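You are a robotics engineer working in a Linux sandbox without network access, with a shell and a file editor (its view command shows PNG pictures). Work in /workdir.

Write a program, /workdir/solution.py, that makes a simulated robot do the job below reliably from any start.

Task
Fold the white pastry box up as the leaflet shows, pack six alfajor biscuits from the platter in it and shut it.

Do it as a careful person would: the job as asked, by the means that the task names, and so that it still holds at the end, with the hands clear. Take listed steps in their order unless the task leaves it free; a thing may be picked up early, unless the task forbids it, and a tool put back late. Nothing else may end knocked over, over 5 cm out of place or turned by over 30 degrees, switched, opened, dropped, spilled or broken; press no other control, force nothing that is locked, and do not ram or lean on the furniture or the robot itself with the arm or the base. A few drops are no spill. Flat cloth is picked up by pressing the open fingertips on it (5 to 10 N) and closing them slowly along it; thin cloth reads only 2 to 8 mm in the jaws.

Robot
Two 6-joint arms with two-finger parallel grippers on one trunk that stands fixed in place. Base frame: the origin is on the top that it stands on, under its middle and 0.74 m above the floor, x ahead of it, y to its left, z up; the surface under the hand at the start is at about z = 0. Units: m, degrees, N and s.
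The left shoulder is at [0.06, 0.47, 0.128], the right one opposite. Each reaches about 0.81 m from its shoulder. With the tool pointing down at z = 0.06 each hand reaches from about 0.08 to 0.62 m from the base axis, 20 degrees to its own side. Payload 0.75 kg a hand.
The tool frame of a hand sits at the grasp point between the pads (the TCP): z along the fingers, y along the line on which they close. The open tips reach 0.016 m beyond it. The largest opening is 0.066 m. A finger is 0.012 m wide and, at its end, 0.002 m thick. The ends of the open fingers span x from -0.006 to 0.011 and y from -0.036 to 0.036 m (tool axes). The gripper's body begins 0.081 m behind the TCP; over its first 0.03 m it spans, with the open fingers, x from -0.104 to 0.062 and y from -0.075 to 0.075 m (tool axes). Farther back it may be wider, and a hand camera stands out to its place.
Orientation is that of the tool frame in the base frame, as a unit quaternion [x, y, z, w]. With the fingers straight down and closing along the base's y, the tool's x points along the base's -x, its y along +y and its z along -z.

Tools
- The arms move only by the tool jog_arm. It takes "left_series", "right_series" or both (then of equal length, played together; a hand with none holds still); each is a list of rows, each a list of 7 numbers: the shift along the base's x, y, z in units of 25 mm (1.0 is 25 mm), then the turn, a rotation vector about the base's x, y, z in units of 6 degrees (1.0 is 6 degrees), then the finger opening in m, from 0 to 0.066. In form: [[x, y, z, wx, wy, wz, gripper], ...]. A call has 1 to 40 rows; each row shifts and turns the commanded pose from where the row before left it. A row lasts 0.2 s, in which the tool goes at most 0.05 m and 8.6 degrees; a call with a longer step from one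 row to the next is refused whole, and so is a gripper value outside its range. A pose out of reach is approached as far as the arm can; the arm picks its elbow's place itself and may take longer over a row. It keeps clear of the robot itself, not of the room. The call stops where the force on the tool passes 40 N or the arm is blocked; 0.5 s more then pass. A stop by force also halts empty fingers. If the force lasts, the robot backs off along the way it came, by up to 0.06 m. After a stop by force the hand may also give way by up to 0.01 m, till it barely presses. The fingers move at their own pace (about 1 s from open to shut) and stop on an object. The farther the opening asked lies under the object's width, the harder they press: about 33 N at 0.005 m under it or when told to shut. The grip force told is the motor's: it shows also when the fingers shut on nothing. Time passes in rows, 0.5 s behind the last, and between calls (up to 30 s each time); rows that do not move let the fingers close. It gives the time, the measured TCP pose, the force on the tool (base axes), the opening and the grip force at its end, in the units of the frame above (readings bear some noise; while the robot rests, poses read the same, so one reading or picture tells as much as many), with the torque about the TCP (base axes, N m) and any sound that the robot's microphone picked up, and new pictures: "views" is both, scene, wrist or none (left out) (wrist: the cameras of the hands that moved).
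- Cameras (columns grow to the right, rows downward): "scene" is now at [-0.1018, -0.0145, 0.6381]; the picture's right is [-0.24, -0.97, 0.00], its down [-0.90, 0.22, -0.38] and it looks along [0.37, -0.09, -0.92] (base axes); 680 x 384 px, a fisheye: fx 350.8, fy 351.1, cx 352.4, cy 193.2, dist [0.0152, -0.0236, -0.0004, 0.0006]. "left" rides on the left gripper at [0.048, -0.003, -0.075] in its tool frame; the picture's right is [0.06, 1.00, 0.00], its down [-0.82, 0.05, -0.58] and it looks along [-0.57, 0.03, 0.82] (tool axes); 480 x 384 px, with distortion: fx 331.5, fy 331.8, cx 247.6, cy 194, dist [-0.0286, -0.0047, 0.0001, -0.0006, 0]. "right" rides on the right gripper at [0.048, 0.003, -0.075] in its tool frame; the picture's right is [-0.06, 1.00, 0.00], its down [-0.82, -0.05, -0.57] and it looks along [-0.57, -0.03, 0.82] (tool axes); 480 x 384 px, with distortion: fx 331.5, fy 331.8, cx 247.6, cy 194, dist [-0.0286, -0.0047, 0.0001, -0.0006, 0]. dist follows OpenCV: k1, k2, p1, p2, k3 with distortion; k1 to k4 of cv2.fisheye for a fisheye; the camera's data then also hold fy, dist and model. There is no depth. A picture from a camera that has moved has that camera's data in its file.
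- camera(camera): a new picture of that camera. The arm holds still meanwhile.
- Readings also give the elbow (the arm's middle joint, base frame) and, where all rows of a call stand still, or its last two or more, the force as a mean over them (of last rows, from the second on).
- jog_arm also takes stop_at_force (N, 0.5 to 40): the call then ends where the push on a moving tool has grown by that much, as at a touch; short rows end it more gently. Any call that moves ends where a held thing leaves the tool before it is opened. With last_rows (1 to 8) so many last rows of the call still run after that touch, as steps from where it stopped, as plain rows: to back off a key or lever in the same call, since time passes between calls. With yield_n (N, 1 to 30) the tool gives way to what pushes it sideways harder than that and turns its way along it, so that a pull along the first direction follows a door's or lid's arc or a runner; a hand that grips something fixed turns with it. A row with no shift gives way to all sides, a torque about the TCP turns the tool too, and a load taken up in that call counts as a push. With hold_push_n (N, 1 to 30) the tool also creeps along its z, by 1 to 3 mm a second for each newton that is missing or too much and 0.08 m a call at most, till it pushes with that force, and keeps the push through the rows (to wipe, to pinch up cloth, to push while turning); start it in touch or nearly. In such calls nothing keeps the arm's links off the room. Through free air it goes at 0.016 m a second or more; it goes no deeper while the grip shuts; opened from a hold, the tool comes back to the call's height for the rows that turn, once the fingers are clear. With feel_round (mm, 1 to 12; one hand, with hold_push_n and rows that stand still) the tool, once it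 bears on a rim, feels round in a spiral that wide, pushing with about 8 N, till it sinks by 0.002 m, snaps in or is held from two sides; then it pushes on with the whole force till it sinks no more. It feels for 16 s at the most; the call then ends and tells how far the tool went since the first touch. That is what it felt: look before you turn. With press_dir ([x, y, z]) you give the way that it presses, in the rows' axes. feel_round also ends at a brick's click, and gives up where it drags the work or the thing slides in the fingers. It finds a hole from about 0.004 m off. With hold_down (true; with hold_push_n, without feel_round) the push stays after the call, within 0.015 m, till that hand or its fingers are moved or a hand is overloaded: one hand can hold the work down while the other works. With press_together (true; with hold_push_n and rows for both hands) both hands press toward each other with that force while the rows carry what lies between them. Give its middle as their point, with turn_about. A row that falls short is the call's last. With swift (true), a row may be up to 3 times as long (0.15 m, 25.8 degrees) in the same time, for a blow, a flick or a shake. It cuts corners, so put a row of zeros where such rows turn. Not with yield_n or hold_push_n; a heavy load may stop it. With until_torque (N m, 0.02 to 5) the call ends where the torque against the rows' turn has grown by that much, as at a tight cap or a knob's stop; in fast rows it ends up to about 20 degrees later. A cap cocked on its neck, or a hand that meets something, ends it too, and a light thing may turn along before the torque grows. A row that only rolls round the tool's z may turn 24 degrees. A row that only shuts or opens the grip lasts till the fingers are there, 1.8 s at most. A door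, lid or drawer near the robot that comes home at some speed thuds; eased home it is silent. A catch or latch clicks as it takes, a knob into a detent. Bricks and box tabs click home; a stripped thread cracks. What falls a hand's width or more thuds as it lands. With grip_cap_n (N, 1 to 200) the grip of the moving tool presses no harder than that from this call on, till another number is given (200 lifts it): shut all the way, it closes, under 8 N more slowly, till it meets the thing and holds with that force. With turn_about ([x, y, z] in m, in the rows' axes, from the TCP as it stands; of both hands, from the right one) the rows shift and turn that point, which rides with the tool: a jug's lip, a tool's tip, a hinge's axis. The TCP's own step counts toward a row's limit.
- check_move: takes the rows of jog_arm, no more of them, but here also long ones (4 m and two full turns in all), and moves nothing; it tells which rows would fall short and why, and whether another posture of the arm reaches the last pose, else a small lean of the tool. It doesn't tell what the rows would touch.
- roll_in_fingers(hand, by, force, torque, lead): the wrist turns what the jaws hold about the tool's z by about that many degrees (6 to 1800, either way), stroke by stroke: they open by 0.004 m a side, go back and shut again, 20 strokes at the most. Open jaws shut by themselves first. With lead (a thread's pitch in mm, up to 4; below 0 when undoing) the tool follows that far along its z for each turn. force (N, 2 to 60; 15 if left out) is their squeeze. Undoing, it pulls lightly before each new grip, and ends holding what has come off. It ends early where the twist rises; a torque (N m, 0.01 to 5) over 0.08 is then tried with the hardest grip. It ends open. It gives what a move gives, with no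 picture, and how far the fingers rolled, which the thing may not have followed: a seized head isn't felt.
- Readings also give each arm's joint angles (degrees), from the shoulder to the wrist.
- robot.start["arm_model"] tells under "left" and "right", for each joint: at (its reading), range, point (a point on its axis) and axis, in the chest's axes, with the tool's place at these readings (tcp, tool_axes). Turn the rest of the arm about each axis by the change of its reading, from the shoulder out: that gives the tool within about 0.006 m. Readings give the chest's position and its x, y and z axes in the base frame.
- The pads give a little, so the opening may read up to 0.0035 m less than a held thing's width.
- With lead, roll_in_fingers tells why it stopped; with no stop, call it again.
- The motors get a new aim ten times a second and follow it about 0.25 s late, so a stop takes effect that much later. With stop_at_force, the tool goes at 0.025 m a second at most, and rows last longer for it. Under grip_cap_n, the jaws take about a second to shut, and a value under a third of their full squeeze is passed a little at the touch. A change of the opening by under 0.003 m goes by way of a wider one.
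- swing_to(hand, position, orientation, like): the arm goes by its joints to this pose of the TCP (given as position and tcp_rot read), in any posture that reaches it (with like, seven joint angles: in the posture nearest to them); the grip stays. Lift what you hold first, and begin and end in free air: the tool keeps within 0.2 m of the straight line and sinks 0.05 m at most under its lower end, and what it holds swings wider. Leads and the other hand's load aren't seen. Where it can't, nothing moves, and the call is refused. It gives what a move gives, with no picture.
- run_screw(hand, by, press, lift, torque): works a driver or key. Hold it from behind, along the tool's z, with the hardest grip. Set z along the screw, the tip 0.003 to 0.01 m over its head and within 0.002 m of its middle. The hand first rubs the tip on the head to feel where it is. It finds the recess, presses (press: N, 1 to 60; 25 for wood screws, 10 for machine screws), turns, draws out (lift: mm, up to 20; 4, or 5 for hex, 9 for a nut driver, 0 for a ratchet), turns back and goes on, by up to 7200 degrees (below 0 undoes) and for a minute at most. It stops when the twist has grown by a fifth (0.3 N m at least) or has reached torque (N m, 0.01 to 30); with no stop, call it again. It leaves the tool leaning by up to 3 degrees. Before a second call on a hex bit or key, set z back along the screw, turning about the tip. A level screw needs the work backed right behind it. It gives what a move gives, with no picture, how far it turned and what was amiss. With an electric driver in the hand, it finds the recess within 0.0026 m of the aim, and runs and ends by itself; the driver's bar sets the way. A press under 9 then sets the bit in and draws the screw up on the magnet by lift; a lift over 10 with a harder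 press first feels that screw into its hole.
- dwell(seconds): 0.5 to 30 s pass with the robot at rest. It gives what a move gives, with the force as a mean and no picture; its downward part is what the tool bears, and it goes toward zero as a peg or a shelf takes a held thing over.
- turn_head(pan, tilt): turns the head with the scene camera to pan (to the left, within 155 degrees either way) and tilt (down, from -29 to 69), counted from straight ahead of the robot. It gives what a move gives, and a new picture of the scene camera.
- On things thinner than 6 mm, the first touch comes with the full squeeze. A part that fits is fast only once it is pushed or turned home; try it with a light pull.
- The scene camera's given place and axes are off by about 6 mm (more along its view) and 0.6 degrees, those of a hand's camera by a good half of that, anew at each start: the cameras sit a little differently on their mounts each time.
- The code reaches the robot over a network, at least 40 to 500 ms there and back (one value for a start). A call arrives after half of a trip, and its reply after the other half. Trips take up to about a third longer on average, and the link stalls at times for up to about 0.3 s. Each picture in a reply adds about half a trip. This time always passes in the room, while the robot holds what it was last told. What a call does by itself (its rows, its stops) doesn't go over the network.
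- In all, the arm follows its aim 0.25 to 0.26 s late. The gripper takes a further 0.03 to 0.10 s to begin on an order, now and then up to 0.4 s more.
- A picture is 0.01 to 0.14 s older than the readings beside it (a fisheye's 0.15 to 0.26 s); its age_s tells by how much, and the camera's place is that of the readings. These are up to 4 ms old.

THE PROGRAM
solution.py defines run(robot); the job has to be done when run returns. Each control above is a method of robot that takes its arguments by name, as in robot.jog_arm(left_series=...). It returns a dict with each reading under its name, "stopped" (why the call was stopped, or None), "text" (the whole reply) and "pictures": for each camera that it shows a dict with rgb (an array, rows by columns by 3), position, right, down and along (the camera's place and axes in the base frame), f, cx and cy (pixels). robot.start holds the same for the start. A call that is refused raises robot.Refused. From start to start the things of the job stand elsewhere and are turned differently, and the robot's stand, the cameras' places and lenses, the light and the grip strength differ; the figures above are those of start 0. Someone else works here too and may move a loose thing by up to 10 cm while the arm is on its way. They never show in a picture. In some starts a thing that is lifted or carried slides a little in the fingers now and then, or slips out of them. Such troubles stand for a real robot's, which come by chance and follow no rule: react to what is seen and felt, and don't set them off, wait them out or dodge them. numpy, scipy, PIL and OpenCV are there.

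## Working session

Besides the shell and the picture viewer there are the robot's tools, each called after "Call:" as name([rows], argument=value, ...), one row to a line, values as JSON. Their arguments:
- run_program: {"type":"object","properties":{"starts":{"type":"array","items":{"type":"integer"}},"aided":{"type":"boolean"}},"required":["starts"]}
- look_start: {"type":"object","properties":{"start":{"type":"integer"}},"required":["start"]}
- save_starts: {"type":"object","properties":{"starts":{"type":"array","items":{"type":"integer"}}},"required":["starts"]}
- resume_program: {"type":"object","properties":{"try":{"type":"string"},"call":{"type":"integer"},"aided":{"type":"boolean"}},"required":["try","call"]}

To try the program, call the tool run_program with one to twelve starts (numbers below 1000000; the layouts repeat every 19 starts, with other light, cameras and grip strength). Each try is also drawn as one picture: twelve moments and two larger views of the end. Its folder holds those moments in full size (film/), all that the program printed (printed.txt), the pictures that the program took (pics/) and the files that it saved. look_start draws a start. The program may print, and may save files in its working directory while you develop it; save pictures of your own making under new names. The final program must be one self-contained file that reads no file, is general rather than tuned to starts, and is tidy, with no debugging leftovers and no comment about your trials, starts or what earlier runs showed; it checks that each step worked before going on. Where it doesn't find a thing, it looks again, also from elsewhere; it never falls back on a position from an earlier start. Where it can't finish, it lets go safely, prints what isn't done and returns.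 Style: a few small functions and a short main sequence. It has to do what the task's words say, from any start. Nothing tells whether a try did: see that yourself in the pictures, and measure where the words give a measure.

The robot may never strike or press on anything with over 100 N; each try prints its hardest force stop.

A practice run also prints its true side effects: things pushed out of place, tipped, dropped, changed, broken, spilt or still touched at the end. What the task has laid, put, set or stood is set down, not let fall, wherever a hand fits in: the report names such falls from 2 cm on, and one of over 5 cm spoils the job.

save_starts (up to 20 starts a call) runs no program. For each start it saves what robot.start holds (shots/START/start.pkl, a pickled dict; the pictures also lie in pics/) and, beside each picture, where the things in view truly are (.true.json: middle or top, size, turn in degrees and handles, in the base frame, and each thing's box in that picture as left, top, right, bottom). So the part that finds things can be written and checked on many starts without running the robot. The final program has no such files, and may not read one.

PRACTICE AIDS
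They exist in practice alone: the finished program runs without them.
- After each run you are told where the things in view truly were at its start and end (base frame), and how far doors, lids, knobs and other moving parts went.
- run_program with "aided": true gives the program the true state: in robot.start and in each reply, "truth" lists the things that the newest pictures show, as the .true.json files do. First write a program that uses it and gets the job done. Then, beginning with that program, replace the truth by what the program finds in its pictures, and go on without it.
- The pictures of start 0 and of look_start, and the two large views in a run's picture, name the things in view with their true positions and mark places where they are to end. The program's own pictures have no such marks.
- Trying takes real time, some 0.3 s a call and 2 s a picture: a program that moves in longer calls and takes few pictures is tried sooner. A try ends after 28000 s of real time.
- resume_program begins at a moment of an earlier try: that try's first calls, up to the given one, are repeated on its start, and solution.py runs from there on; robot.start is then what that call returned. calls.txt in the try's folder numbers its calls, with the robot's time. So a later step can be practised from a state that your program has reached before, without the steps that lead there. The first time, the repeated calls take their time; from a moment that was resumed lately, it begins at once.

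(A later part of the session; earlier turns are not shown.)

```bash
cd /workdir; cat src/d_rig.py src/e_prep.py
```

```text
# ---------------------------------------------------------------- the robot at the box

class Rig:
    """The two arms, the cameras and what is known of the box.

    The front hand is on the platter's side, where the box's front will be; the back hand is on the lid's side.
    """

    def __init__(self, robot, reply, flip=1):
        self.robot, self.reply, self.mirror = robot, reply, np.diag([1., flip, 1.])
        self.front, self.back = self.arms = Arm(1, self.mirror, reply), Arm(-1, self.mirror, reply)
        self.head = np.zeros(6)      # shift and turn of the scene camera
        self.box = Box()
        self.heard = ''

    def other(self, arm):
        return self.back if arm is self.front else self.front

    def play(self, paths, free=False, **options):
        """Takes the arms along their paths together. Free paths touch nothing."""
        count = max(map(len, paths.values()))
        full = [paths.get(arm) or arm.path(Aim(force=arm.force)) for arm in self.arms]
        done = slips = 0
        while done < count:
            rows, sources = [], []
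            while done < count and len(rows) < 36:
                row = np.array([arm.row(path[min(done, len(path) - 1)]) for arm, path in zip(self.arms, full)])
                parts = int(max(size(row[:, :3]).max() / 1.95, size(row[:, 3:6]).max() / 1.4)) + 1
                row[:, :6] /= parts
                rows, sources, done = rows + [row] * parts, sources + [done] * parts, done + 1
            series = {arm.name + '_series': np.array(rows)[:, i].tolist() for i, arm in enumerate(self.arms)}
            self.reply = self.robot.jog_arm(**series, **options)
            self.heard += str(self.reply.get('heard', ''))
            stop = self.reply['stopped'] or ' '.join(key for key in self.reply if 'reach' in key)
            for arm in self.arms:
                arm.read(self.reply)
                if stop:
                    arm.sent = chain(arm.side, arm.reading)[:2]
            if 'left the tool' in stop and slips < 3:
                done, slips = sources[int(stop.split()[3]) - 1], slips + 1
            elif stop:
                for arm in self.arms:
                    arm.anchor()
                raise Trouble(stop)
        for arm in paths if free else ():
            arm.learn()

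    def go(self, arm, *aims, step=25, swing=5.5, **options):
        self.play({arm: arm.path(*aims, step=step, swing=swing)}, **options)

    def together(self, aims, step=25, swing=5.5, **options):
        self.play({arm: arm.path(*aims[arm], step=step, swing=swing) for arm in aims}, **options)

    def tool(self, toward, lean, closing, camera):
        """Tool axes: leaning so as to point toward a direction of the box, closing along another,
        with the hand camera looking toward a third."""
        z = unit([*toward, 0]) * sin(lean) - UP * cos(lean)
        y = unit([*closing, 0] - z * (z[:2] @ closing))
        y *= -np.sign(np.cross(y, z)[:2] @ camera)
        return self.box.axes @ np.column_stack([np.cross(y, z), y, z])

    def travel(self, arm, place, axes, opening, height=72):
        """Aims that lead up to a clear height, over to the place and down to it."""
        start, start_axes = arm.planned()
        ends = np.array([[*p[:2], max(height, p[2])] for p in (start, place)])
        first, last = (joints_for(arm.side, p - a @ FINGERTIP, a) for p, a in zip(ends, (start_axes, axes)))
        count = int(max(size(ends[1] - ends[0]) / 32, np.degrees(size(rotvec(axes @ start_axes.T))) / 7,
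                        np.degrees(abs(last - first).max()) / 7.5)) + 1
        across = [Aim(ends[0] + t * (ends[1] - ends[0]), chain(arm.side, first + t * (last - first))[1], opening)
                  for t in np.arange(1, count + 1) / count]
        rise = [Aim(start + 6 * UP, rows=2), Aim(ends[0])] if start[2] < height - 6 else []
        return [*[Aim(rows=2)] * int(arm.force.any()), *rise, *across, Aim(place, rows=4)]

    def over(self, arm, place, axes, opening, height=72):
        self.go(arm, *self.travel(arm, place, axes, opening, height), step=35, swing=8, free=True)

    def lift(self, *arms, height=72):
        self.together({arm: [*[Aim(rows=2)] * int(arm.force.any()),
                             Aim(np.maximum(arm.planned()[0], [-np.inf, -np.inf, height]))] for arm in arms}, free=True)

    def park(self, *arms):
        """Takes hands out of each other's way and out of the scene camera's view of the box."""
        aims = {}
        for arm in arms:
            axes = np.array([[0, -1., 0], [-1, 0, 0], [0, 0, -1]]) * [arm.side, arm.side, 1] * [-1, -1, 1]
            place = np.array([280, 280 if arm is self.front else -370, 150.])
            aims[arm] = self.travel(arm, place, axes, 40, max(72, arm.planned()[0][2]))
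        self.together(aims, step=35, swing=8, free=True)

    def view(self, arm=None):
        """A new picture of the scene camera, or of an arm's hand camera."""
        name = arm.name if arm else 'scene'
        picture = self.robot.camera(camera=name)['pictures'][name]
        return View(picture, self.mirror, arm.mount if arm else self.head, self.arms, arm)

    def find_box(self):
        """Brings the box's pose up to date, searching the whole table if it isn't where it was."""
        for attempt in range(3):
            view, known = self.view(), self.box.pose.copy()
            if track(self.box, view) > .55:
                return view
            self.box.pose[:] = known
            search(self.box, view)
            if track(self.box, view, (6, 4, 3, 2, 2)) > .45 - .1 * attempt:
                return view
            self.box.pose[:] = known
            self.park(*self.arms)
        raise Trouble('the box is not to be seen')


# ---------------------------------------------------------------- getting ready

FOLDING_PLACE = np.array([200, -140, 180.])
FAR_LIMIT = 392      # the box is kept nearer than this, on the table and off the leaflet


def begin(robot):
    """Clears the view, finds the platter's side and the flat blank."""
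    rig = Rig(robot, robot.start)
    rig.park(*rig.arms)
    robot.turn_head(pan=0, tilt=64)
    rig.box.pose[:] = 200, 0, 0
    view = rig.find_box()
    x, y, yaw = rig.box.pose
    if np.median(find_biscuits(view)[:5, 1]) < y:
        rig = Rig(robot, rig.reply, flip=-1)
        rig.box.pose[:] = x, -y, 180 - yaw
        rig.park(*rig.arms)
    return rig


def platter_edge(view):
    """How near to the box's side of the table the platter comes."""
    biscuits = find_biscuits(view)[:6]
    biscuits = biscuits[biscuits[:, 3] > .6 * biscuits[0, 3], :2]
    centre, (width, length), angle = cv2.minAreaRect(np.float32(biscuits))
    return cv2.boxPoints((centre, (width + 76, length + 76), angle))[:, 1].min()


def clear_of(edge, box, pose):
    """The nearest pose with this yaw in which the box keeps off the platter and the far limit."""
    reach = ((box.rims()[0] - box.at(0, 0, 0)) @ box.axes @ yawed(pose[2]).T).max(0)
    return np.minimum(pose, [FAR_LIMIT - reach[0], edge - 14 - reach[1], np.inf])


def drag(rig, poses, spots):
    """Presses the box with both hands at these spots of it and slides it through the poses."""
    def place(arm, pose):
        return np.array([*pose[:2], level[arm]]) + yawed(pose[2]) @ [*spots[arm], 0]
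    box, level = rig.box, dict.fromkeys(rig.arms, CARD)
    axes = {arm: box.axes.T @ rig.tool((0, arm.side), 22, (0, 1), (-1, 0)) * [[-1], [-1], [1]] for arm in rig.arms}
    rig.together({arm: rig.travel(arm, place(arm, box.pose) + 16 * UP, axes[arm], 0) for arm in rig.arms},
                 step=35, swing=8, free=True)
    for force in (8, 8, 12):
        rig.together({arm: [Aim(place(arm, box.pose), force=-force * UP, rows=3)] for arm in rig.arms})
        level = {arm: arm.measured()[0][2] for arm in rig.arms}
    way = np.array([box.pose, *poses])
    rig.together({arm: [Aim(place(arm, pose), force=-14 * UP + 6 * unit(place(arm, pose) - place(arm, last) + 1e-6), rows=rows)
                        for last, pose in zip(way, way[1:])
                        for rows in [max(size(place(a, pose) - place(a, last)) for a in rig.arms) // 12 + 1]]
                  for arm in rig.arms}, step=12)
    box.pose[:] = way[-1]
    rig.lift(*rig.arms)


def bring_box(rig, goal, within=8):
    """Slides the box to the goal, stroke by stroke."""
    box = rig.box
    for _ in range(7):
        edge = platter_edge(rig.find_box())
        box.pose[2] = goal[2] + wrap(box.pose[2] - goal[2])
        end = clear_of(edge, box, goal)
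        if size(end[:2] - box.pose[:2]) < within and abs(end[2] - box.pose[2]) < 3:
            return
        swing = (end[2] - box.pose[2]) / np.ceil(abs(end[2] - box.pose[2]) / 45)
        poses = [clear_of(edge, box, [*goal[:2], box.pose[2] + t * swing]) for t in np.linspace(0, 1, 6)]
        if any(box.angle.values()):
            spots = {rig.front: (0, -6), rig.back: (0, 170)}
        else:
            spots = {arm: [0, 20] + 88 * heading(90 * arm.side - box.pose[2] - swing / 2) for arm in rig.arms}
        drag(rig, poses, spots)
        rig.park(*rig.arms)
    raise Trouble('the box does not slide to the working place')
```

```bash
cd /workdir; cat dev/ops.py
```

```text
FLIP=np.diag([-1,-1,1])
class Job(Rig):
    def ori(s,d,tilt,y,lump):
        "tool leaning by tilt, pointing along d (box axes), closing along y, camera lump toward lump"
        T=frame(unit([*d,0])*sn(tilt)-UP*cs(tilt),[*y,0])
        return s.box.B@(T if T[:,0]@[*lump,0]<0 else T@FLIP)
    def way(s,a): return 1 if a is s.F else -1
    def other(s,a): return s.F if a is s.K else s.K
    def swing(s,a,p0,p1,T,g):
        T0=a.pose()[1]; p0,p1=np.array(p0,float),np.array(p1,float); q0,q1=[ik(a.side,p-R@TIP,R,None) for p,R in ((p0,T0),(p1,T))]
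        n=int(max(np.linalg.norm(p1-p0)/32,np.degrees(np.linalg.norm(rotvec(T@T0.T)))/7,np.degrees(abs(q1-q0).max())/7.5))+1
        return [to(p0+(p1-p0)*t,fk(a.side,q0+(q1-q0)*t)[1],g) for t in np.arange(1,n+1)/n]
    def over(s,a,p,T,g,z=72):
        "by way of height z to p"
        q=a.pose()[0]
        s.go(a,*([to(n=2)] if a.f.any() else []),to(q+[0,0,6],n=2),to([q[0],q[1],max(z,q[2])]),*s.swing(a,[q[0],q[1],max(z,q[2])],[p[0],p[1],max(z,p[2])],T,g),to(p,n=4),free=True,v=35,w=8)
    def hold(s,a,x,y,force=20,lean=25,g=40,z=3,aside=0):
        W=s.box.W; H=s.ori((-.4*aside,s.way(a)),lean,(0,1),(aside,0)) if aside else s.ori((0,s.way(a)),lean,(1,0),(0,s.way(a)))
        p=W(x,y,z); s.over(a,p+7*UP,H,g,z=68); s.go(a,to(p,n=2),to(f=(0,0,-force)),tag='hold')
    def up(s,a,z=72):
        p=a.pose()[0]; s.go(a,*([to(n=2)] if a.f.any() else []),to([p[0],p[1],max(z,p[2])]),free=True)
    def away(s,a):
        s.over(a,[280,240 if a is s.F else -370,150],s.ori((0,s.way(a)),0,(1,0),(0,s.way(a))),40,z=max(72,a.pose()[0][2]))
    def drag(s,a,c,yaw,at=(0,0),g=60,force=14):
        X=s.box; s.hold(a,*at,force=force,lean=10,g=g); T=a.pose()[1]; Q=rz(np.radians(yaw))
        s.go(a,to(np.array([*c,0])+Q@[*at,3],Q@X.B.T@T,f=(0,0,-force)),v=12,w=4,tag='drag')
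        X.c=np.array([*c,0.]); X.yaw=yaw; X.truth(s.last); s.up(a)
    def hinge(s,n,along=0):
        "point on the hinge of panel n, its outward and upward directions when unfolded"
        par,h,o=PANELS[n]; R,t=s.box.tf(par); o=np.array([*o,0.])
        return R@(np.array([*h,1.5])+along*abs(np.cross(o,UP)))+t,R@o,R[:,2]
    def peel(s,a,n,L,P,M,top,lump,along=0,tilt=12,brace=.5,g=66):
        h,o,u=s.hinge(n,along); d=-(s.box.B.T@o)[:2]; T=s.ori(d,tilt,d,lump); mid=T[:,1]*np.sign(-T[:,1]@o)*g/2; b=s.other(a); f0=b.f
        at=lambda r,z:h+o*r+u*(z-1.5)+mid
        s.over(a,at(L+7,7),T,g)
        s.go(a,to(at(L+5,0),f=-3*u,n=2),to(at(L,0),f=-3*u,n=2))
        s.play({a:a.line(to(f=-o*P-u*8,n=4)),b:b.line(to(f=f0+o*P*brace,n=4))},tag=f'push {P}')
        s.go(a,*[to(at(L*cs(b),L*sn(b)),f=-o*(P*cs(b)+M*sn(b))+u*(M*cs(b)-P*sn(b))) for b in np.linspace(0,top,5)[1:]],tag='peel'); s.box.ang[n]=s.box.ang[n] if not FAKE else 6
        s.play({a:a.line(to(n=4),to(at(L+10,L*sn(top)))),b:b.line(to(f=f0,n=4))},tag='rel')
    def arc(s,n,T,along=0,pad=(5.75,2)):
        h,o,u=s.hinge(n,along)
        def at(b,r,F=0,gap=0,T=T):
            nrm=u*cs(b)-o*sn(b)
            return to(h+r*(o*cs(b)+u*sn(b))-nrm*(1.5+gap+abs(nrm@T[:,:2])@pad),T,0,f=F*nrm)
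        return at
    def fold(s,a,n,L,T,top,F=6,along=0):
        h,o,u=s.hinge(n,along); at=s.arc(n,T,along); r=L-9
        s.over(a,h+o*(L+10)+5*u,T,0)
        s.go(a,to(h+o*(L+6)-u,f=-2*u,n=2),to(h+o*(L-4)-u,f=-2*u-3*o,n=2),tag='under')
        s.go(a,*[at(b,L-min(9,2+b/3),F) for b in range(15,91,15)],tag='90')
        s.go(a,*[at(b,r,np.interp(b,[130,150,175],[F,12,16]))[:4]+(4 if b>130 and 'side' in n else 1,) for b in np.arange(top,90,-6)[::-1]],tag=f'{top}')
        s.go(a,*[at(b,r-3,gap=3) for b in np.linspace(top,top*.45,8)[1:]],tag='back')
        s.box.ang[n]=.547*min(172,top)-4.4
        if 'side' in n: s.box.ang.update({n[:-4]+e+' ear':-35 for e in ('front','back')})
        s.box.truth(s.last)
    def ear(s,a,n,top=168):
        side=np.sign(PANELS[n][1][0]); w=s.way(a); X=s.box; sd=n.split()[0]+' side'
        def T(b):
            d=[-side*np.interp(b,[-40,20,45,110],[0,17,17,0]),np.interp(b,[-40,45],[20,25]) if w>0 else -np.interp(b,[-40,45,90,140],[3,15,15,3])]
            return s.ori(d,np.hypot(*d),(0,1),(side if w<0 else -1,0))
        at=lambda b,**k:s.arc(n,None,along=side*np.interp(b,[-40,20,90],[3,-12,-9]))(b,np.interp(b,[-40,30],[40,49]),**{'T':T(b),**k})
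        s.over(a,at(-80)[0],T(-80),0)
        s.go(a,*[at(b,F=2) for b in np.linspace(-60,60,9)],tag=n)
        s.go(a,*[at(b,F=2) for b in np.linspace(60,top,9)[1:]],tag=n)
        s.go(a,*[at(b,gap=3,T=T(180)) for b in np.linspace(top,80,6)[1:]],tag='back')
        X.ang[n]=.547*top-4.4; X.truth(s.last)
    def nudge(s):
        A={s.K:s.arc('left side',s.ori((1,0),15,(0,1),(-1,0))),s.F:s.arc('right side',s.ori((-1,1.5),20,(0,1),(-1,0)))}
        for a,at in A.items(): p,T=at(62,42,gap=11)[:2]; s.over(a,p,T,0)
        s.play({a:a.line(*[at(b,38,2) for b in (70,78,86,93,93)]) for a,at in A.items()},tag='nudge')
        s.play({a:a.line(*[at(b,38,gap=2) for b in (88,80,70)]) for a,at in A.items()},tag='back')
    def curl(s,a,P,top):
        h,o,u=s.hinge('front wall',-15); dr=lambda b:o*cs(b)+u*sn(b); V=lambda y,z:h+o*y+u*(z-1.5)
        def pad(p,tilt=12,g=66,f=(0,0,0),n=1): return to(p+dr(180-tilt)*g/2,s.ori((0,1),tilt,(0,1),(1,0)),g,f,n)
        def at(f,w,P,M): return pad(V(0,0)+50*dr(f)+6.9*dr(f+w)+46.1*dr(f+2*w),f=-P*dr(f+2*w)+M*dr(f+2*w+90))
        s.over(a,*pad(V(110,7))[:3])
        s.go(a,pad(V(108,0),f=-3*u,n=2),pad(V(103,0),f=-3*u,n=2),at(0,0,P,-8)[:4]+(4,),tag=f'push {P}')
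        s.go(a,*[at(min(8,t),t,P*min(1,20/t),4) for t in (4,8,13,18,23,28,top)],tag='curl')
        s.go(a,pad(V(100,55),n=3),pad(V(114,30),20),pad(V(110,6),25,n=3),tag='rel')
        s.go(a,pad(V(90,7),25,n=3),*[pad(h+r*dr(b),25,g,3*dr(b+90)) for b,r,g in ((8,82,66),(14,78,66),(22,76,66),(32,76,60),(44,76,52),(56,76,44),(68,76,36),(80,76,36))],tag='lift')
        s.go(a,*[pad(h+r*dr(b),25,36) for b,r in ((65,78),(50,84),(42,100),(42,125))],tag='rel')
        s.box.ang.update({'front wall':30,'wall top':15,'inner wall':15}); s.box.truth(s.last)
    def roll(s):
        a=s.F; h,o,u=s.hinge('front wall',15); V=lambda v:-o*v[0]+u*v[1]; dr=lambda b:np.array([-cs(b),sn(b)])
        def at(b,T,g,tilt,F,r=34,wall=None):
            n=dr(b+T+90); y=dr(180-tilt); I=50*dr(b)+6.9*dr(b+T/2)+r*dr(b+T)-n*(1.5+2*max(0,n@y))
            if g is None: g=(I[0]+1.5)/cs(tilt)
            f=F*n if T<=90 else np.array([2,F*n[1]-2])
            return to(h+V(I-y*g/2),s.ori((0,1),tilt,(0,1),(1,0)),g,f=V(f))
        s.go(a,at(45,0,0,25,0,r=70)[:4]+(4,),at(18,0,0,25,0,r=58),free=True)
        s.go(a,*[at(b,0,0,25,3,r=r) for b,r in ((22,35),(30,22),(42,22),(54,22),(66,24),(78,28),(90,30))],tag='wall')
        s.go(a,at(90,0,52,25,3,r=30)[:4]+(5,),tag='open')
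        s.go(a,*[at(90,T,56,25,7,r=36) for T in range(10,91,10)],tag='T90')
        for T,tilt,F in ((105,22,10),(120,18,14),(135,14,17),(150,10,20),(165,6,24),(180,3,0)): s.go(a,at(90,T,None,tilt,F,r=39)[:4]+(2,),tag=f'T{T}')
        s.go(a,to(g=3,f=-o*2-u*2,n=3),tag='pinch',views='both')
        s.go(a,to(g=30,n=4),tag='open'); s.up(a)
    def home(s):
        a=s.F; W=s.box.W
        s.over(a,W(0,-61,66),s.ori((0,1),12,(1,0),(0,1)),0)
        s.go(a,to(W(0,-61,54),n=3),to(f=-12*UP,n=3),tag='press'); s.go(a,to(f=-24*UP,n=3),tag='press'); s.up(a)
    def carry(s,c,yaw):
        a=s.F; X=s.box; T=s.ori((0,1),4,(0,1),(1,0)); p=np.array([0,-63,24.]); Q=rz(np.radians(yaw))
        s.over(a,X.W(p),T,40); s.go(a,to(g=3,n=5),tag='grip')
        s.go(a,to(np.array([*c,0])+Q@p,Q@X.B.T@T),v=15,w=4,tag='carry'); s.go(a,to(g=40,n=4)); X.c=np.array([*c,0.]); X.yaw=yaw; s.up(a)
    def look(s):
        s.box.truth(s.robot.camera(camera='scene')); say(s.box)
def setup(robot):
    G=Job(robot); L,R=G.L,G.R; X=G.box=Box(); G.F,G.K=L,R
    R.off=np.radians([-0.67,-0.25,0.56,0.89,0.02,2.36]); L.off=np.radians([0.24,-0.19,-0.36,-1.17,0.41,-1.66])
    for a in (L,R): a.q=a.qm+a.off
    X.truth(robot.start); X.truth(robot.turn_head(pan=-20,tilt=66))
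    return G,X,X.W,L,R
def sides(G,top):
    F,K,X=G.F,G.K,G.box
    for s,n in ((-1,'left side'),(1,'right side')):
        G.hold(F,-44*s,-15,g=30)
        for P in (18,20,22):
            G.peel(K,n,50.4,P,4,26,(0,-1),along=5)
            if X.ang[n]>4 or FAKE: break
        else: raise RuntimeError('no lift')
        G.fold(K,n,50.4,G.ori((-s,0),20,(1,0),(0,-1)),top,along=35)
        G.away(K)
    G.away(F); G.look()
def ears(G):
    for a,w in ((G.K,'back'),(G.F,'front')):
        b=G.other(a)
        for s,n in ((-1,'left'),(1,'right')):
            G.hold(b,-50*s,-40 if b is G.F else 22,force=16,g=0,aside=-s,lean=33 if b is G.F else 17)
            G.ear(a,f'{n} {w} ear'); G.away(a)
        G.away(b); G.look()
def front(G):
    F,K,X=G.F,G.K,G.box
    G.hold(K,-42,8,lean=25,g=0,aside=-1)
    G.curl(F,14,34); G.roll(); G.away(F); G.away(K); G.look()
def wings(G):
    F,K,X=G.F,G.K,G.box
    for s,n in ((-1,'left lid wing'),(1,'right lid wing')):
        G.hold(F,-20*s,165,g=24,lean=35,force=22)
        for P in (18,20,22):
            G.peel(K,n,41.7,P,5,28,(0,-1),along=5)
            if X.ang[n]>4 or FAKE: break
        else: raise RuntimeError('no lift')
        G.fold(K,n,41.7,G.ori((-s,0),20,(1,0),(0,-1)),176,along=20); G.away(K)
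    n='lid flap'; G.hold(F,0,165,g=24,lean=32,force=26)
    for P in (18,20,22):
        G.peel(K,n,42,P,5,30,(-1,0),tilt=22,g=30)
        if X.ang[n]>4 or FAKE: break
    G.fold(K,n,42,G.ori((0,-1),24,(0,1),(-1,0)),102); G.away(K); G.away(F); G.look()
```

```bash
cd /workdir; cat dev/ops2.py; cat dev/core.py; cat dev/box.py
```

```text
def dirv(a): return np.array([cs(a),sn(a)])
def lidpts(b,t,fl):
    h=np.array([66.8,1.5])+50*dirv(b); c=h+122.5*dirv(b+t); return h,c,c+42*dirv(b+t+fl)
def behind(G,b,t,s,tilt,N=0,gap=0):
    "closed fingers of K against the outside of the lid"
    h,c,e=lidpts(b,t,0); face=max(107-tilt,b+t); p=c-(122.5-s)*dirv(face); n=dirv(face+90); p=p-n*(3.5+gap); X=G.box
    return to(X.W(0,*p),G.ori((0,-1),tilt,(0,1),(-1,0)),0,f=X.B@[0,*(N*n)])
def flap(G,top):
    F,K,X=G.F,G.K,G.box
    n='lid flap'; G.hold(F,0,155,g=0,lean=31,force=26,aside=-.01)
    for P in (20,22,26):
        G.peel(K,n,42,P,3,36,(-1,0),tilt=14,g=30)
        if X.ang[n]>4 or FAKE: break
    G.fold(K,n,42,G.ori((0,-1),30,(0,1),(-1,0)),top); G.up(K); G.up(F)
def backwall(G):
    F,K,X=G.F,G.K,G.box; at=lambda *a,**k:behind(G,*a,**k); fl=X.ang['lid flap']
    G.hold(F,0,-6,g=0,lean=25,aside=-.01,force=22)
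    def grip(b,t,be,g,out=0):
        c=lidpts(b,t,0)[1]; return to(X.W(0,*(c+(20+out)*dirv(b+t+be))),G.ori((0,-1),90-b-t-be,(0,1),(-1,0)),g)
    G.over(K,*grip(0,0,fl,26,30)[:3]); G.go(K,grip(0,0,fl,26)); G.go(K,grip(0,0,fl,0)[:4]+(4,),tag='grip')
    for k in (.25,.5,.75,1): G.go(K,*[grip(46*u,18*u,fl-8*u,0) for u in k-np.array([2,1,0])/12],v=15,tag=f'lift {k}')
    G.go(K,*[grip(21+25*u,6+12*u,fl-8*u,0) for u in (.8,.6,.4,.2,0)],tag='down'); G.go(K,grip(21,6,fl,26)[:4]+(3,),grip(21,6,fl,26,32),tag='off')
    b,t=X.ang['back wall'],X.ang['lid']
    if FAKE: b,t=21,6
    G.go(K,to(X.W(0,235,135)),to(X.W(0,262,75),at(b,t,60,53)[1],0),at(b,t,68,53,gap=18),at(b,t,66,53,gap=4),tag='in')
    for v in ((33,6,64,56,2),(45,9,62,58,2),(58,10,62,55,3),(72,11,62,52,4),(84,12,62,50,5),(90,12,62,50,6)):
        G.go(K,at(*v),v=10,tag=f'{v}',views='scene' if v[0]==90 else None)
    for v in ((75,10,62,50),(60,7,62,54),(45,3,62,58),(36,0,62,58)): G.go(K,at(*v,gap=2),v=15,tag=f'{v}')
    G.up(F)
def pack(G):
    F,K,X=G.F,G.K,G.box
    r=G.robot.camera(camera='scene'); B=[np.array(x['centre'][:2])*1000 for x in (G.robot.truth if FAKE else r['truth']) if x['name'].startswith('alfajor')] if not FAKE else [np.array([224.,169])]*6
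    say(np.array(B))
    for b,(x,y,yaw,tilt) in zip(B,((-54,27,0,10),(54,27,0,-10),(-54,-23,0,10),(54,-23,0,-10),(0,27,30,0),(0,-23,30,0))):
        T=G.ori((1,0),0,(1,0),(0,1))
        G.over(F,[*b,42],T,58,z=66); G.go(F,to([*b,14],n=3),free=True,tag='at')
        G.go(F,to(g=0,n=1),grip_cap_n=3.5,tag='grip'); say(G.last['left_grip_force'])
        T=G.ori((-1,0),tilt,(cs(yaw),sn(yaw)),(0,1)); p=X.W(x,y,9.5+abs(tilt)*.3)
        G.over(F,p+22*UP,T,0,z=66); G.go(F,to(p,n=4),free=True,tag='in')
        G.go(F,to(g=46,n=1),to(n=1),to(p-T[:,2]*22,n=2),to(p-T[:,2]*56),tag='out')
    G.go(F,to(g=44),grip_cap_n=200)
    r=G.robot.camera(camera='scene'); say(np.array([X.B.T@(np.array(x['centre'])*1000-X.c) for x in r['truth'] if x['name'].startswith('alfajor')]))
def shut(G):
    F,K,X=G.F,G.K,G.box; c0=X.c.copy(); B0=X.B; W=lambda *p:c0+B0@np.array(p,float)
    def at(b,t,s,tilt,N=0,gap=0):
        h=lidpts(b,t,0)[0]; n=dirv(max(107-tilt,b+t)+90); p=h+s*dirv(b+t)-n*(1.5+gap+(2 if b+t+tilt<180 else 0))+33*dirv(-tilt)
        return to(W(0,*p),G.ori((0,-1),tilt,(0,1),(-1,0)),66,f=B0@[0,*(N*n)])
    def both(t,N=2):
        low=np.array([68.5,42]); h=lidpts(90,t,0)[0]+1.5*dirv(t); d=dirv(90+t); k=(low-h)@d; s=k+np.sqrt(k*k+66**2-(low-h)@(low-h)); v=h+s*d-low
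        tilt=np.degrees(np.arctan2(v[1],-v[0]))
        return to(W(0,*(low+v/2)),G.ori((0,-1),tilt,(0,1),(-1,0)),66,f=B0@[0,*(N*dirv(180+t))],n=2)
    T=G.ori((0,1),45,(1,0),(0,1)); p=W(0,-60,57)
    G.over(F,p+8*UP,T,44,z=80); G.go(F,to(p,n=2),to(f=-22*UP),tag='stop')
    b,t=41,3
    G.go(K,at(b,t,66,59,gap=10)[:4]+(4,),at(b,t,62,59))
    for v in ((58,8,62,59,2),(72,12,62,59,3),(84,16,62,56,4),(90,24,61,52,4),(90,38,61,47,3),(90,48,60,42,3)): G.go(K,at(*v),v=10,tag=f'{v}')
    G.go(K,both(55),tag='both')
    T=G.ori((0,1),55,(1,0),(0,1))
    def on(t,be,r=24,N=0,gap=0):
        c=lidpts(90,t,0)[1]; n=dirv(180+t+be); return to(W(0,*(c+r*dirv(90+t+be)-n*(3+gap))),T,44,f=B0@[0,*(N*n)],n=2)
    fl=X.ang['lid flap']
    G.go(F,to(n=2),to(W(0,-95,70)),to(W(0,-100,125),T),on(55,fl,r=32,gap=10),tag='off',views='scene')
    for t,be,N,r in ((55,fl,0,32),(55,68,2,31),(55,85,4,29),(58,100,5,27),(64,102,5,26),(70,102,5,25),(74,100,5,24)):
        G.play({F:F.line(on(t,be,r=r,N=N)),K:K.line(both(t))},tag=f'tuck {t}')
    G.go(F,to(F.pose()[0]+B0@[0,-25,12],n=3),tag='off',views='scene')
    for t in (80,85,91): G.go(K,both(t,5),tag='down')
    G.go(K,to(n=3),tag='press')
    G.up(K,100); G.look(); G.away(K); G.up(F,100); G.away(F); G.look(); G.robot.dwell(seconds=10); G.look()
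import numpy as np, cv2, time
from scipy.spatial.transform import Rotation as Rot
import os
FAKE='FAKE' in os.environ
_TXT=[]
def say(*a): _TXT.append(' '.join(str(x) for x in a))
np.set_printoptions(suppress=True,linewidth=250,precision=1)
def unit(v):
    v=np.asarray(v,float); return v/np.linalg.norm(v)
def rx(a): c,s=np.cos(a),np.sin(a); return np.array([[1,0,0],[0,c,-s],[0,s,c]])
def ry(a): c,s=np.cos(a),np.sin(a); return np.array([[c,0,s],[0,1,0],[-s,0,c]])
def rz(a): c,s=np.cos(a),np.sin(a); return np.array([[c,-s,0],[s,c,0],[0,0,1]])
def frame(z,y):
    z=unit(z); y=np.asarray(y,float); y=unit(y-z*(y@z)); return np.column_stack([np.cross(y,z),y,z])
def rotvec(R): return Rot.from_matrix(R).as_rotvec()
def turn(v): return Rot.from_rotvec(v).as_matrix()
TOOL=np.array([[0,0,1.],[0,1,0],[-1,0,0]])
def chain(side,q):
    "mm"
    s=np.array([60,470.*side,128]); R0=rz(q[0]); R1=R0@ry(q[1]); R2=R1@ry(q[2]); R3=R2@rx(q[3]); R4=R3@ry(q[4]); R5=R4@rx(q[5])
    e=s+R1@[59.55,0,300]; w=e+R2[:,0]*300
    return w+R5[:,0]*200,R5@TOOL,np.array([s,s,e,w,w,w]),np.array([R0[:,2],R0[:,1],R0[:,1],R2[:,0],R3[:,1],R4[:,0]])
def fk(side,q): return chain(side,q)[:2]
def jac(side,q):
    p,R,P,A=chain(side,q); return np.vstack([np.cross(A,p-P).T,A.T])
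def ik(side,p,R,near):
    w=p-200*R[:,2]-[60,470*side,128]; q0=np.arctan2(w[1],w[0]); r=np.hypot(w[0],w[1]); d=np.hypot(r,w[2]); U=np.hypot(59.55,300)
    if d>U+300-4: raise ValueError(f'out of reach {p} {d}')
    q1=np.arctan2(r,w[2])-np.arccos((U*U+d*d-300**2)/(2*U*d))-np.arctan2(59.55,300)
    q2=np.pi/2-np.arccos((U*U+300**2-d*d)/(2*U*300))+np.arctan2(59.55,300)
    M=(rz(q0)@ry(q1+q2)).T@R@TOOL.T
    q=np.array([q0,q1,q2,np.arctan2(M[1,0],-M[2,0]),np.arccos(np.clip(M[0,0],-1,1)),np.arctan2(M[0,1],M[0,2])])
    return q
def sag(side,q):
    p,R,P,A=chain(side,q); t=np.zeros(6)
    for c,m,last in ((P[1]+(P[2]-P[1])*.65,.8,1),(P[2]+(P[3]-P[2])*.53,.65,2),(p+R@[-12,0,-125],.9,5)):
        t[:last+1]+=(A*np.cross(c-P,[0,0,-9.81e-3*m])).sum(1)[:last+1]
    return np.radians(t*[0,.148,.1,0,0,0]),np.radians([.15,.544,.327,.124,.207,.11]+abs(t)*[0,.076,.022,0,0,0])
TIP=np.array([4,0,16.])
GIVE=np.radians([.32,.21,.15,.42,.45,.8])
def to(p=None,R=None,g=None,f=(0,0,0),n=1): return p,R,g,np.array(f,float),n
class Arm:
    def __init__(s,robot,name):
        s.name=name; s.side=1 if name=='left' else -1; s.off=np.zeros(6); s.g=66.
        s.read(robot.start); s.anchor(); s.cmd_pose=fk(s.side,s.qm-sag(s.side,s.qm)[0])
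    def read(s,r):
        n=s.name; s.qm=ik(s.side,np.array(r[n+'_position'])*1000,Rot.from_quat(r[n+'_tcp_rot']).as_matrix(),None)
        s.force=np.array(r[n+'_wrist_force']); s.width=r[n+'_grip_width']*1000
    def anchor(s):
        s.q=s.qm+s.off; s.cmd_pose=fk(s.side,s.qm); s.h=np.zeros(6); s.load=np.zeros(6); s.bias=np.zeros(6); s.f=np.zeros(3)
    def pose(s,true=False):
        p,R=fk(s.side,s.qm+s.off if true else s.q); return p+R@TIP,R
    def aim(s,p,R,g,f):
        q=ik(s.side,p-R@TIP,R,s.q); dr,fr=sag(s.side,q); _,_,P,A=chain(s.side,q)
        load=GIVE*(np.cross(A,p-P)@f)/1000
        s.h=np.clip(s.h-8*(q+load-s.q-s.load),-fr,fr); s.load=load; s.q=q; s.g=g; s.f=f
        a,A=fk(s.side,q-s.off-s.h-dr+load); a=a-s.bias[:3]; A=turn(-s.bias[3:])@A
        row=np.r_[(a-s.cmd_pose[0])/25,np.degrees(rotvec(A@s.cmd_pose[1].T))/6,g/1000]; s.cmd_pose=a,A
        return row
    def line(s,*wps,v=25,w=5.5):
        p0,R0=s.pose(); g0=s.g; f0=s.f; path=[]
        for p,R,g,f,n in wps:
            p,R,g=[b if a is None else a for a,b in zip((p,R,g),(p0,R0,g0))]; p=np.asarray(p,float); rv=rotvec(R@R0.T)
            n=int(np.ceil(max(n,np.linalg.norm(p-p0)/v,np.degrees(np.linalg.norm(rv))/w,np.linalg.norm(f-f0)/8)))
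            path+=[(p0+(p-p0)*t,turn(rv*t)@R0,g0+(g-g0)*t,f0+(f-f0)*t) for t in np.arange(1,n+1)/n]; p0,R0,g0,f0=p,R,g,f
        return path
class Rig:
    def __init__(s,robot):
        s.robot=robot; s.L=Arm(robot,'left'); s.R=Arm(robot,'right'); s.last=robot.start
    def play(s,paths,learn=(),tag='',views=None,**k):
        n=max(len(p) for p in paths.values())
        if check(s,paths,bool(learn)).get('hands',(99,))[0]<1.5 and not FAKE: raise RuntimeError('hands collide')
        full={a:paths.get(a) or a.line(to(f=a.f)) for a in (s.L,s.R)}; i=0; bad=None
        while i<n and not bad:
            rows=[]; index=[]
            while i<n and len(rows)<36:
                row=np.array([a.aim(*p[min(i,len(p)-1)]) for a,p in full.items()])
                m=int(max(np.linalg.norm(row[:,:3],axis=1).max()/1.95,np.linalg.norm(row[:,3:6],axis=1).max()/1.4))+1
                row[:,:6]/=m; rows+=[row]*m; index+=[i]*m; i+=1
            r=s.last=s.robot.jog_arm(**{a.name+'_series':[x[j].tolist() for x in rows] for j,a in enumerate(full)},**k,**({'views':views} if views and i>=n else {}))
            bad=r['stopped'] or [x for x in r if 'reach' in x]
            for a in full:
                a.read(r)
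                if bad: a.cmd_pose=fk(a.side,a.qm)
            if bad and 'left the tool' in bad: say('   ',bad); i=index[int(bad.split()[3])-1]; bad=None
        for a in paths:
            p,R=a.pose(); t,T=a.pose(True)
            say(f"{len(_W.log)-1} t{r['time']:.0f} {tag} {a.name[0]}",p.round().astype(int),'e',t-p,'F',a.force.round().astype(int),'g',round(a.width,1),bad or '',*[v for k_,v in r.items() if 'sound' in k_ or 'hear' in k_])
            if a in learn and not bad:
                if np.linalg.norm(t-p)<9: a.bias+=.7*jac(a.side,a.q)@(a.qm+a.off-a.q)
                else: a.cmd_pose=a.cmd_pose[0]+t-T@TIP-p+R@TIP,T@R.T@a.cmd_pose[1]
        if hasattr(s,'box'): s.box.truth(r); _TXT[-1]+=s.box.news()
        if bad:
            for a in full: a.anchor()
            raise RuntimeError(bad)
        return r
    def go(s,a,*wps,v=25,w=5.5,free=False,**k): return s.play({a:a.line(*wps,v=v,w=w)},learn=(a,) if free else (),**k)
sn=lambda a:np.sin(np.radians(a)); cs=lambda a:np.cos(np.radians(a))
UP=np.array([0,0,1.])
# name: parent, hinge point, outward direction
PANELS={'front wall':(None,(0,-66.5),(0,-1)),'wall top':('front wall',(0,-116.5),(0,-1)),'inner wall':('wall top',(0,-123.4),(0,-1)),
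 'back wall':(None,(0,66.8),(0,1)),'lid':('back wall',(0,116.8),(0,1)),'lid flap':('lid',(0,239.3),(0,1))}
for _n,_s in (('left',-1),('right',1)):
    PANELS[_n+' side']=(None,(89*_s,0),(_s,0)); PANELS[_n+' front ear']=(_n+' side',(115*_s,-63.2),(0,-1)); PANELS[_n+' back ear']=(_n+' side',(115*_s,63.2),(0,1))
    PANELS[_n+' lid wing']=('lid',(85*_s,185),(_s,0))
class Box:
    def __init__(s): s.c=np.zeros(3); s.yaw=0.; s.ang=dict.fromkeys(PANELS,0.)
    @property
    def B(s): return rz(np.radians(s.yaw))
    def W(s,*p): return s.c+s.B@np.array(p,float).ravel()
    def tf(s,n):
        if n is None: return s.B,s.c
        par,h,o=PANELS[n]; R,t=s.tf(par); h=np.array([*h,1.5]); Q=turn(np.cross([*o,0],UP)*np.radians(s.ang[n]))
        return R@Q,t+R@(h-Q@h)
    def truth(s,r):
        T={x['name'][17:]:x for x in r.get('truth',[]) if x['name'].startswith('white pastry box')}
        for n,x in T.items():
            if 'now' in x: s.ang[n]=x['now']
        if 'lid' in T and 'back wall' not in T and T['lid']['pivot'][2]<.047: s.ang['back wall']=round(np.degrees(np.arcsin((T['lid']['pivot'][2]*1000-1.5)/50)))
        A=[];Bq=[]; b=Box(); b.ang=s.ang
        if '' in T: A.append([0,0]); Bq.append(T['']['centre'][:2]); s.tilt=T['']['tilt']
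        for n,x in T.items():
            if n in PANELS and 'wing' not in n and 'ear' not in n and (PANELS[n][0] is None or x['pivot'][2]<.003):
                R,t=b.tf(n); A.append((R@[*PANELS[n][1],1.5]+t)[:2]); Bq.append(x['pivot'][:2])
        if len(A)<2: return
        A=np.array(A)@[1,1j]; Bq=np.array(Bq)@[1000,1000j]; a=np.angle(((Bq-Bq.mean())*(A-A.mean()).conj()).sum())
        c=Bq.mean()-A.mean()*np.exp(1j*a); s.c=np.array([c.real,c.imag,0]); s.yaw=np.degrees(a)%360
    def __str__(s):
        ab=lambda n:''.join(w[0] for w in n.split()).upper()
        return f"   B {s.c[0]:.0f} {s.c[1]:.0f} {s.yaw:.1f} "+(f"tilt{s.tilt} " if getattr(s,"tilt",0) else "")+' '.join(f'{ab(n)}={a}' for n,a in s.ang.items() if abs(a)>.6)
    def news(s):
        now={'c':f'B {s.c[0]:.0f} {s.c[1]:.0f} {s.yaw:.0f}','t':f'tilt{getattr(s,"tilt",0)}',**{n:''.join(w[0] for w in n.split()).upper()+f'={a:.0f}' for n,a in s.ang.items()}}
        old=getattr(s,'_old',now); s._old=now
        return ' | '+' '.join(v for k,v in now.items() if v.replace('-0','0')!=old[k].replace('-0','0'))
```

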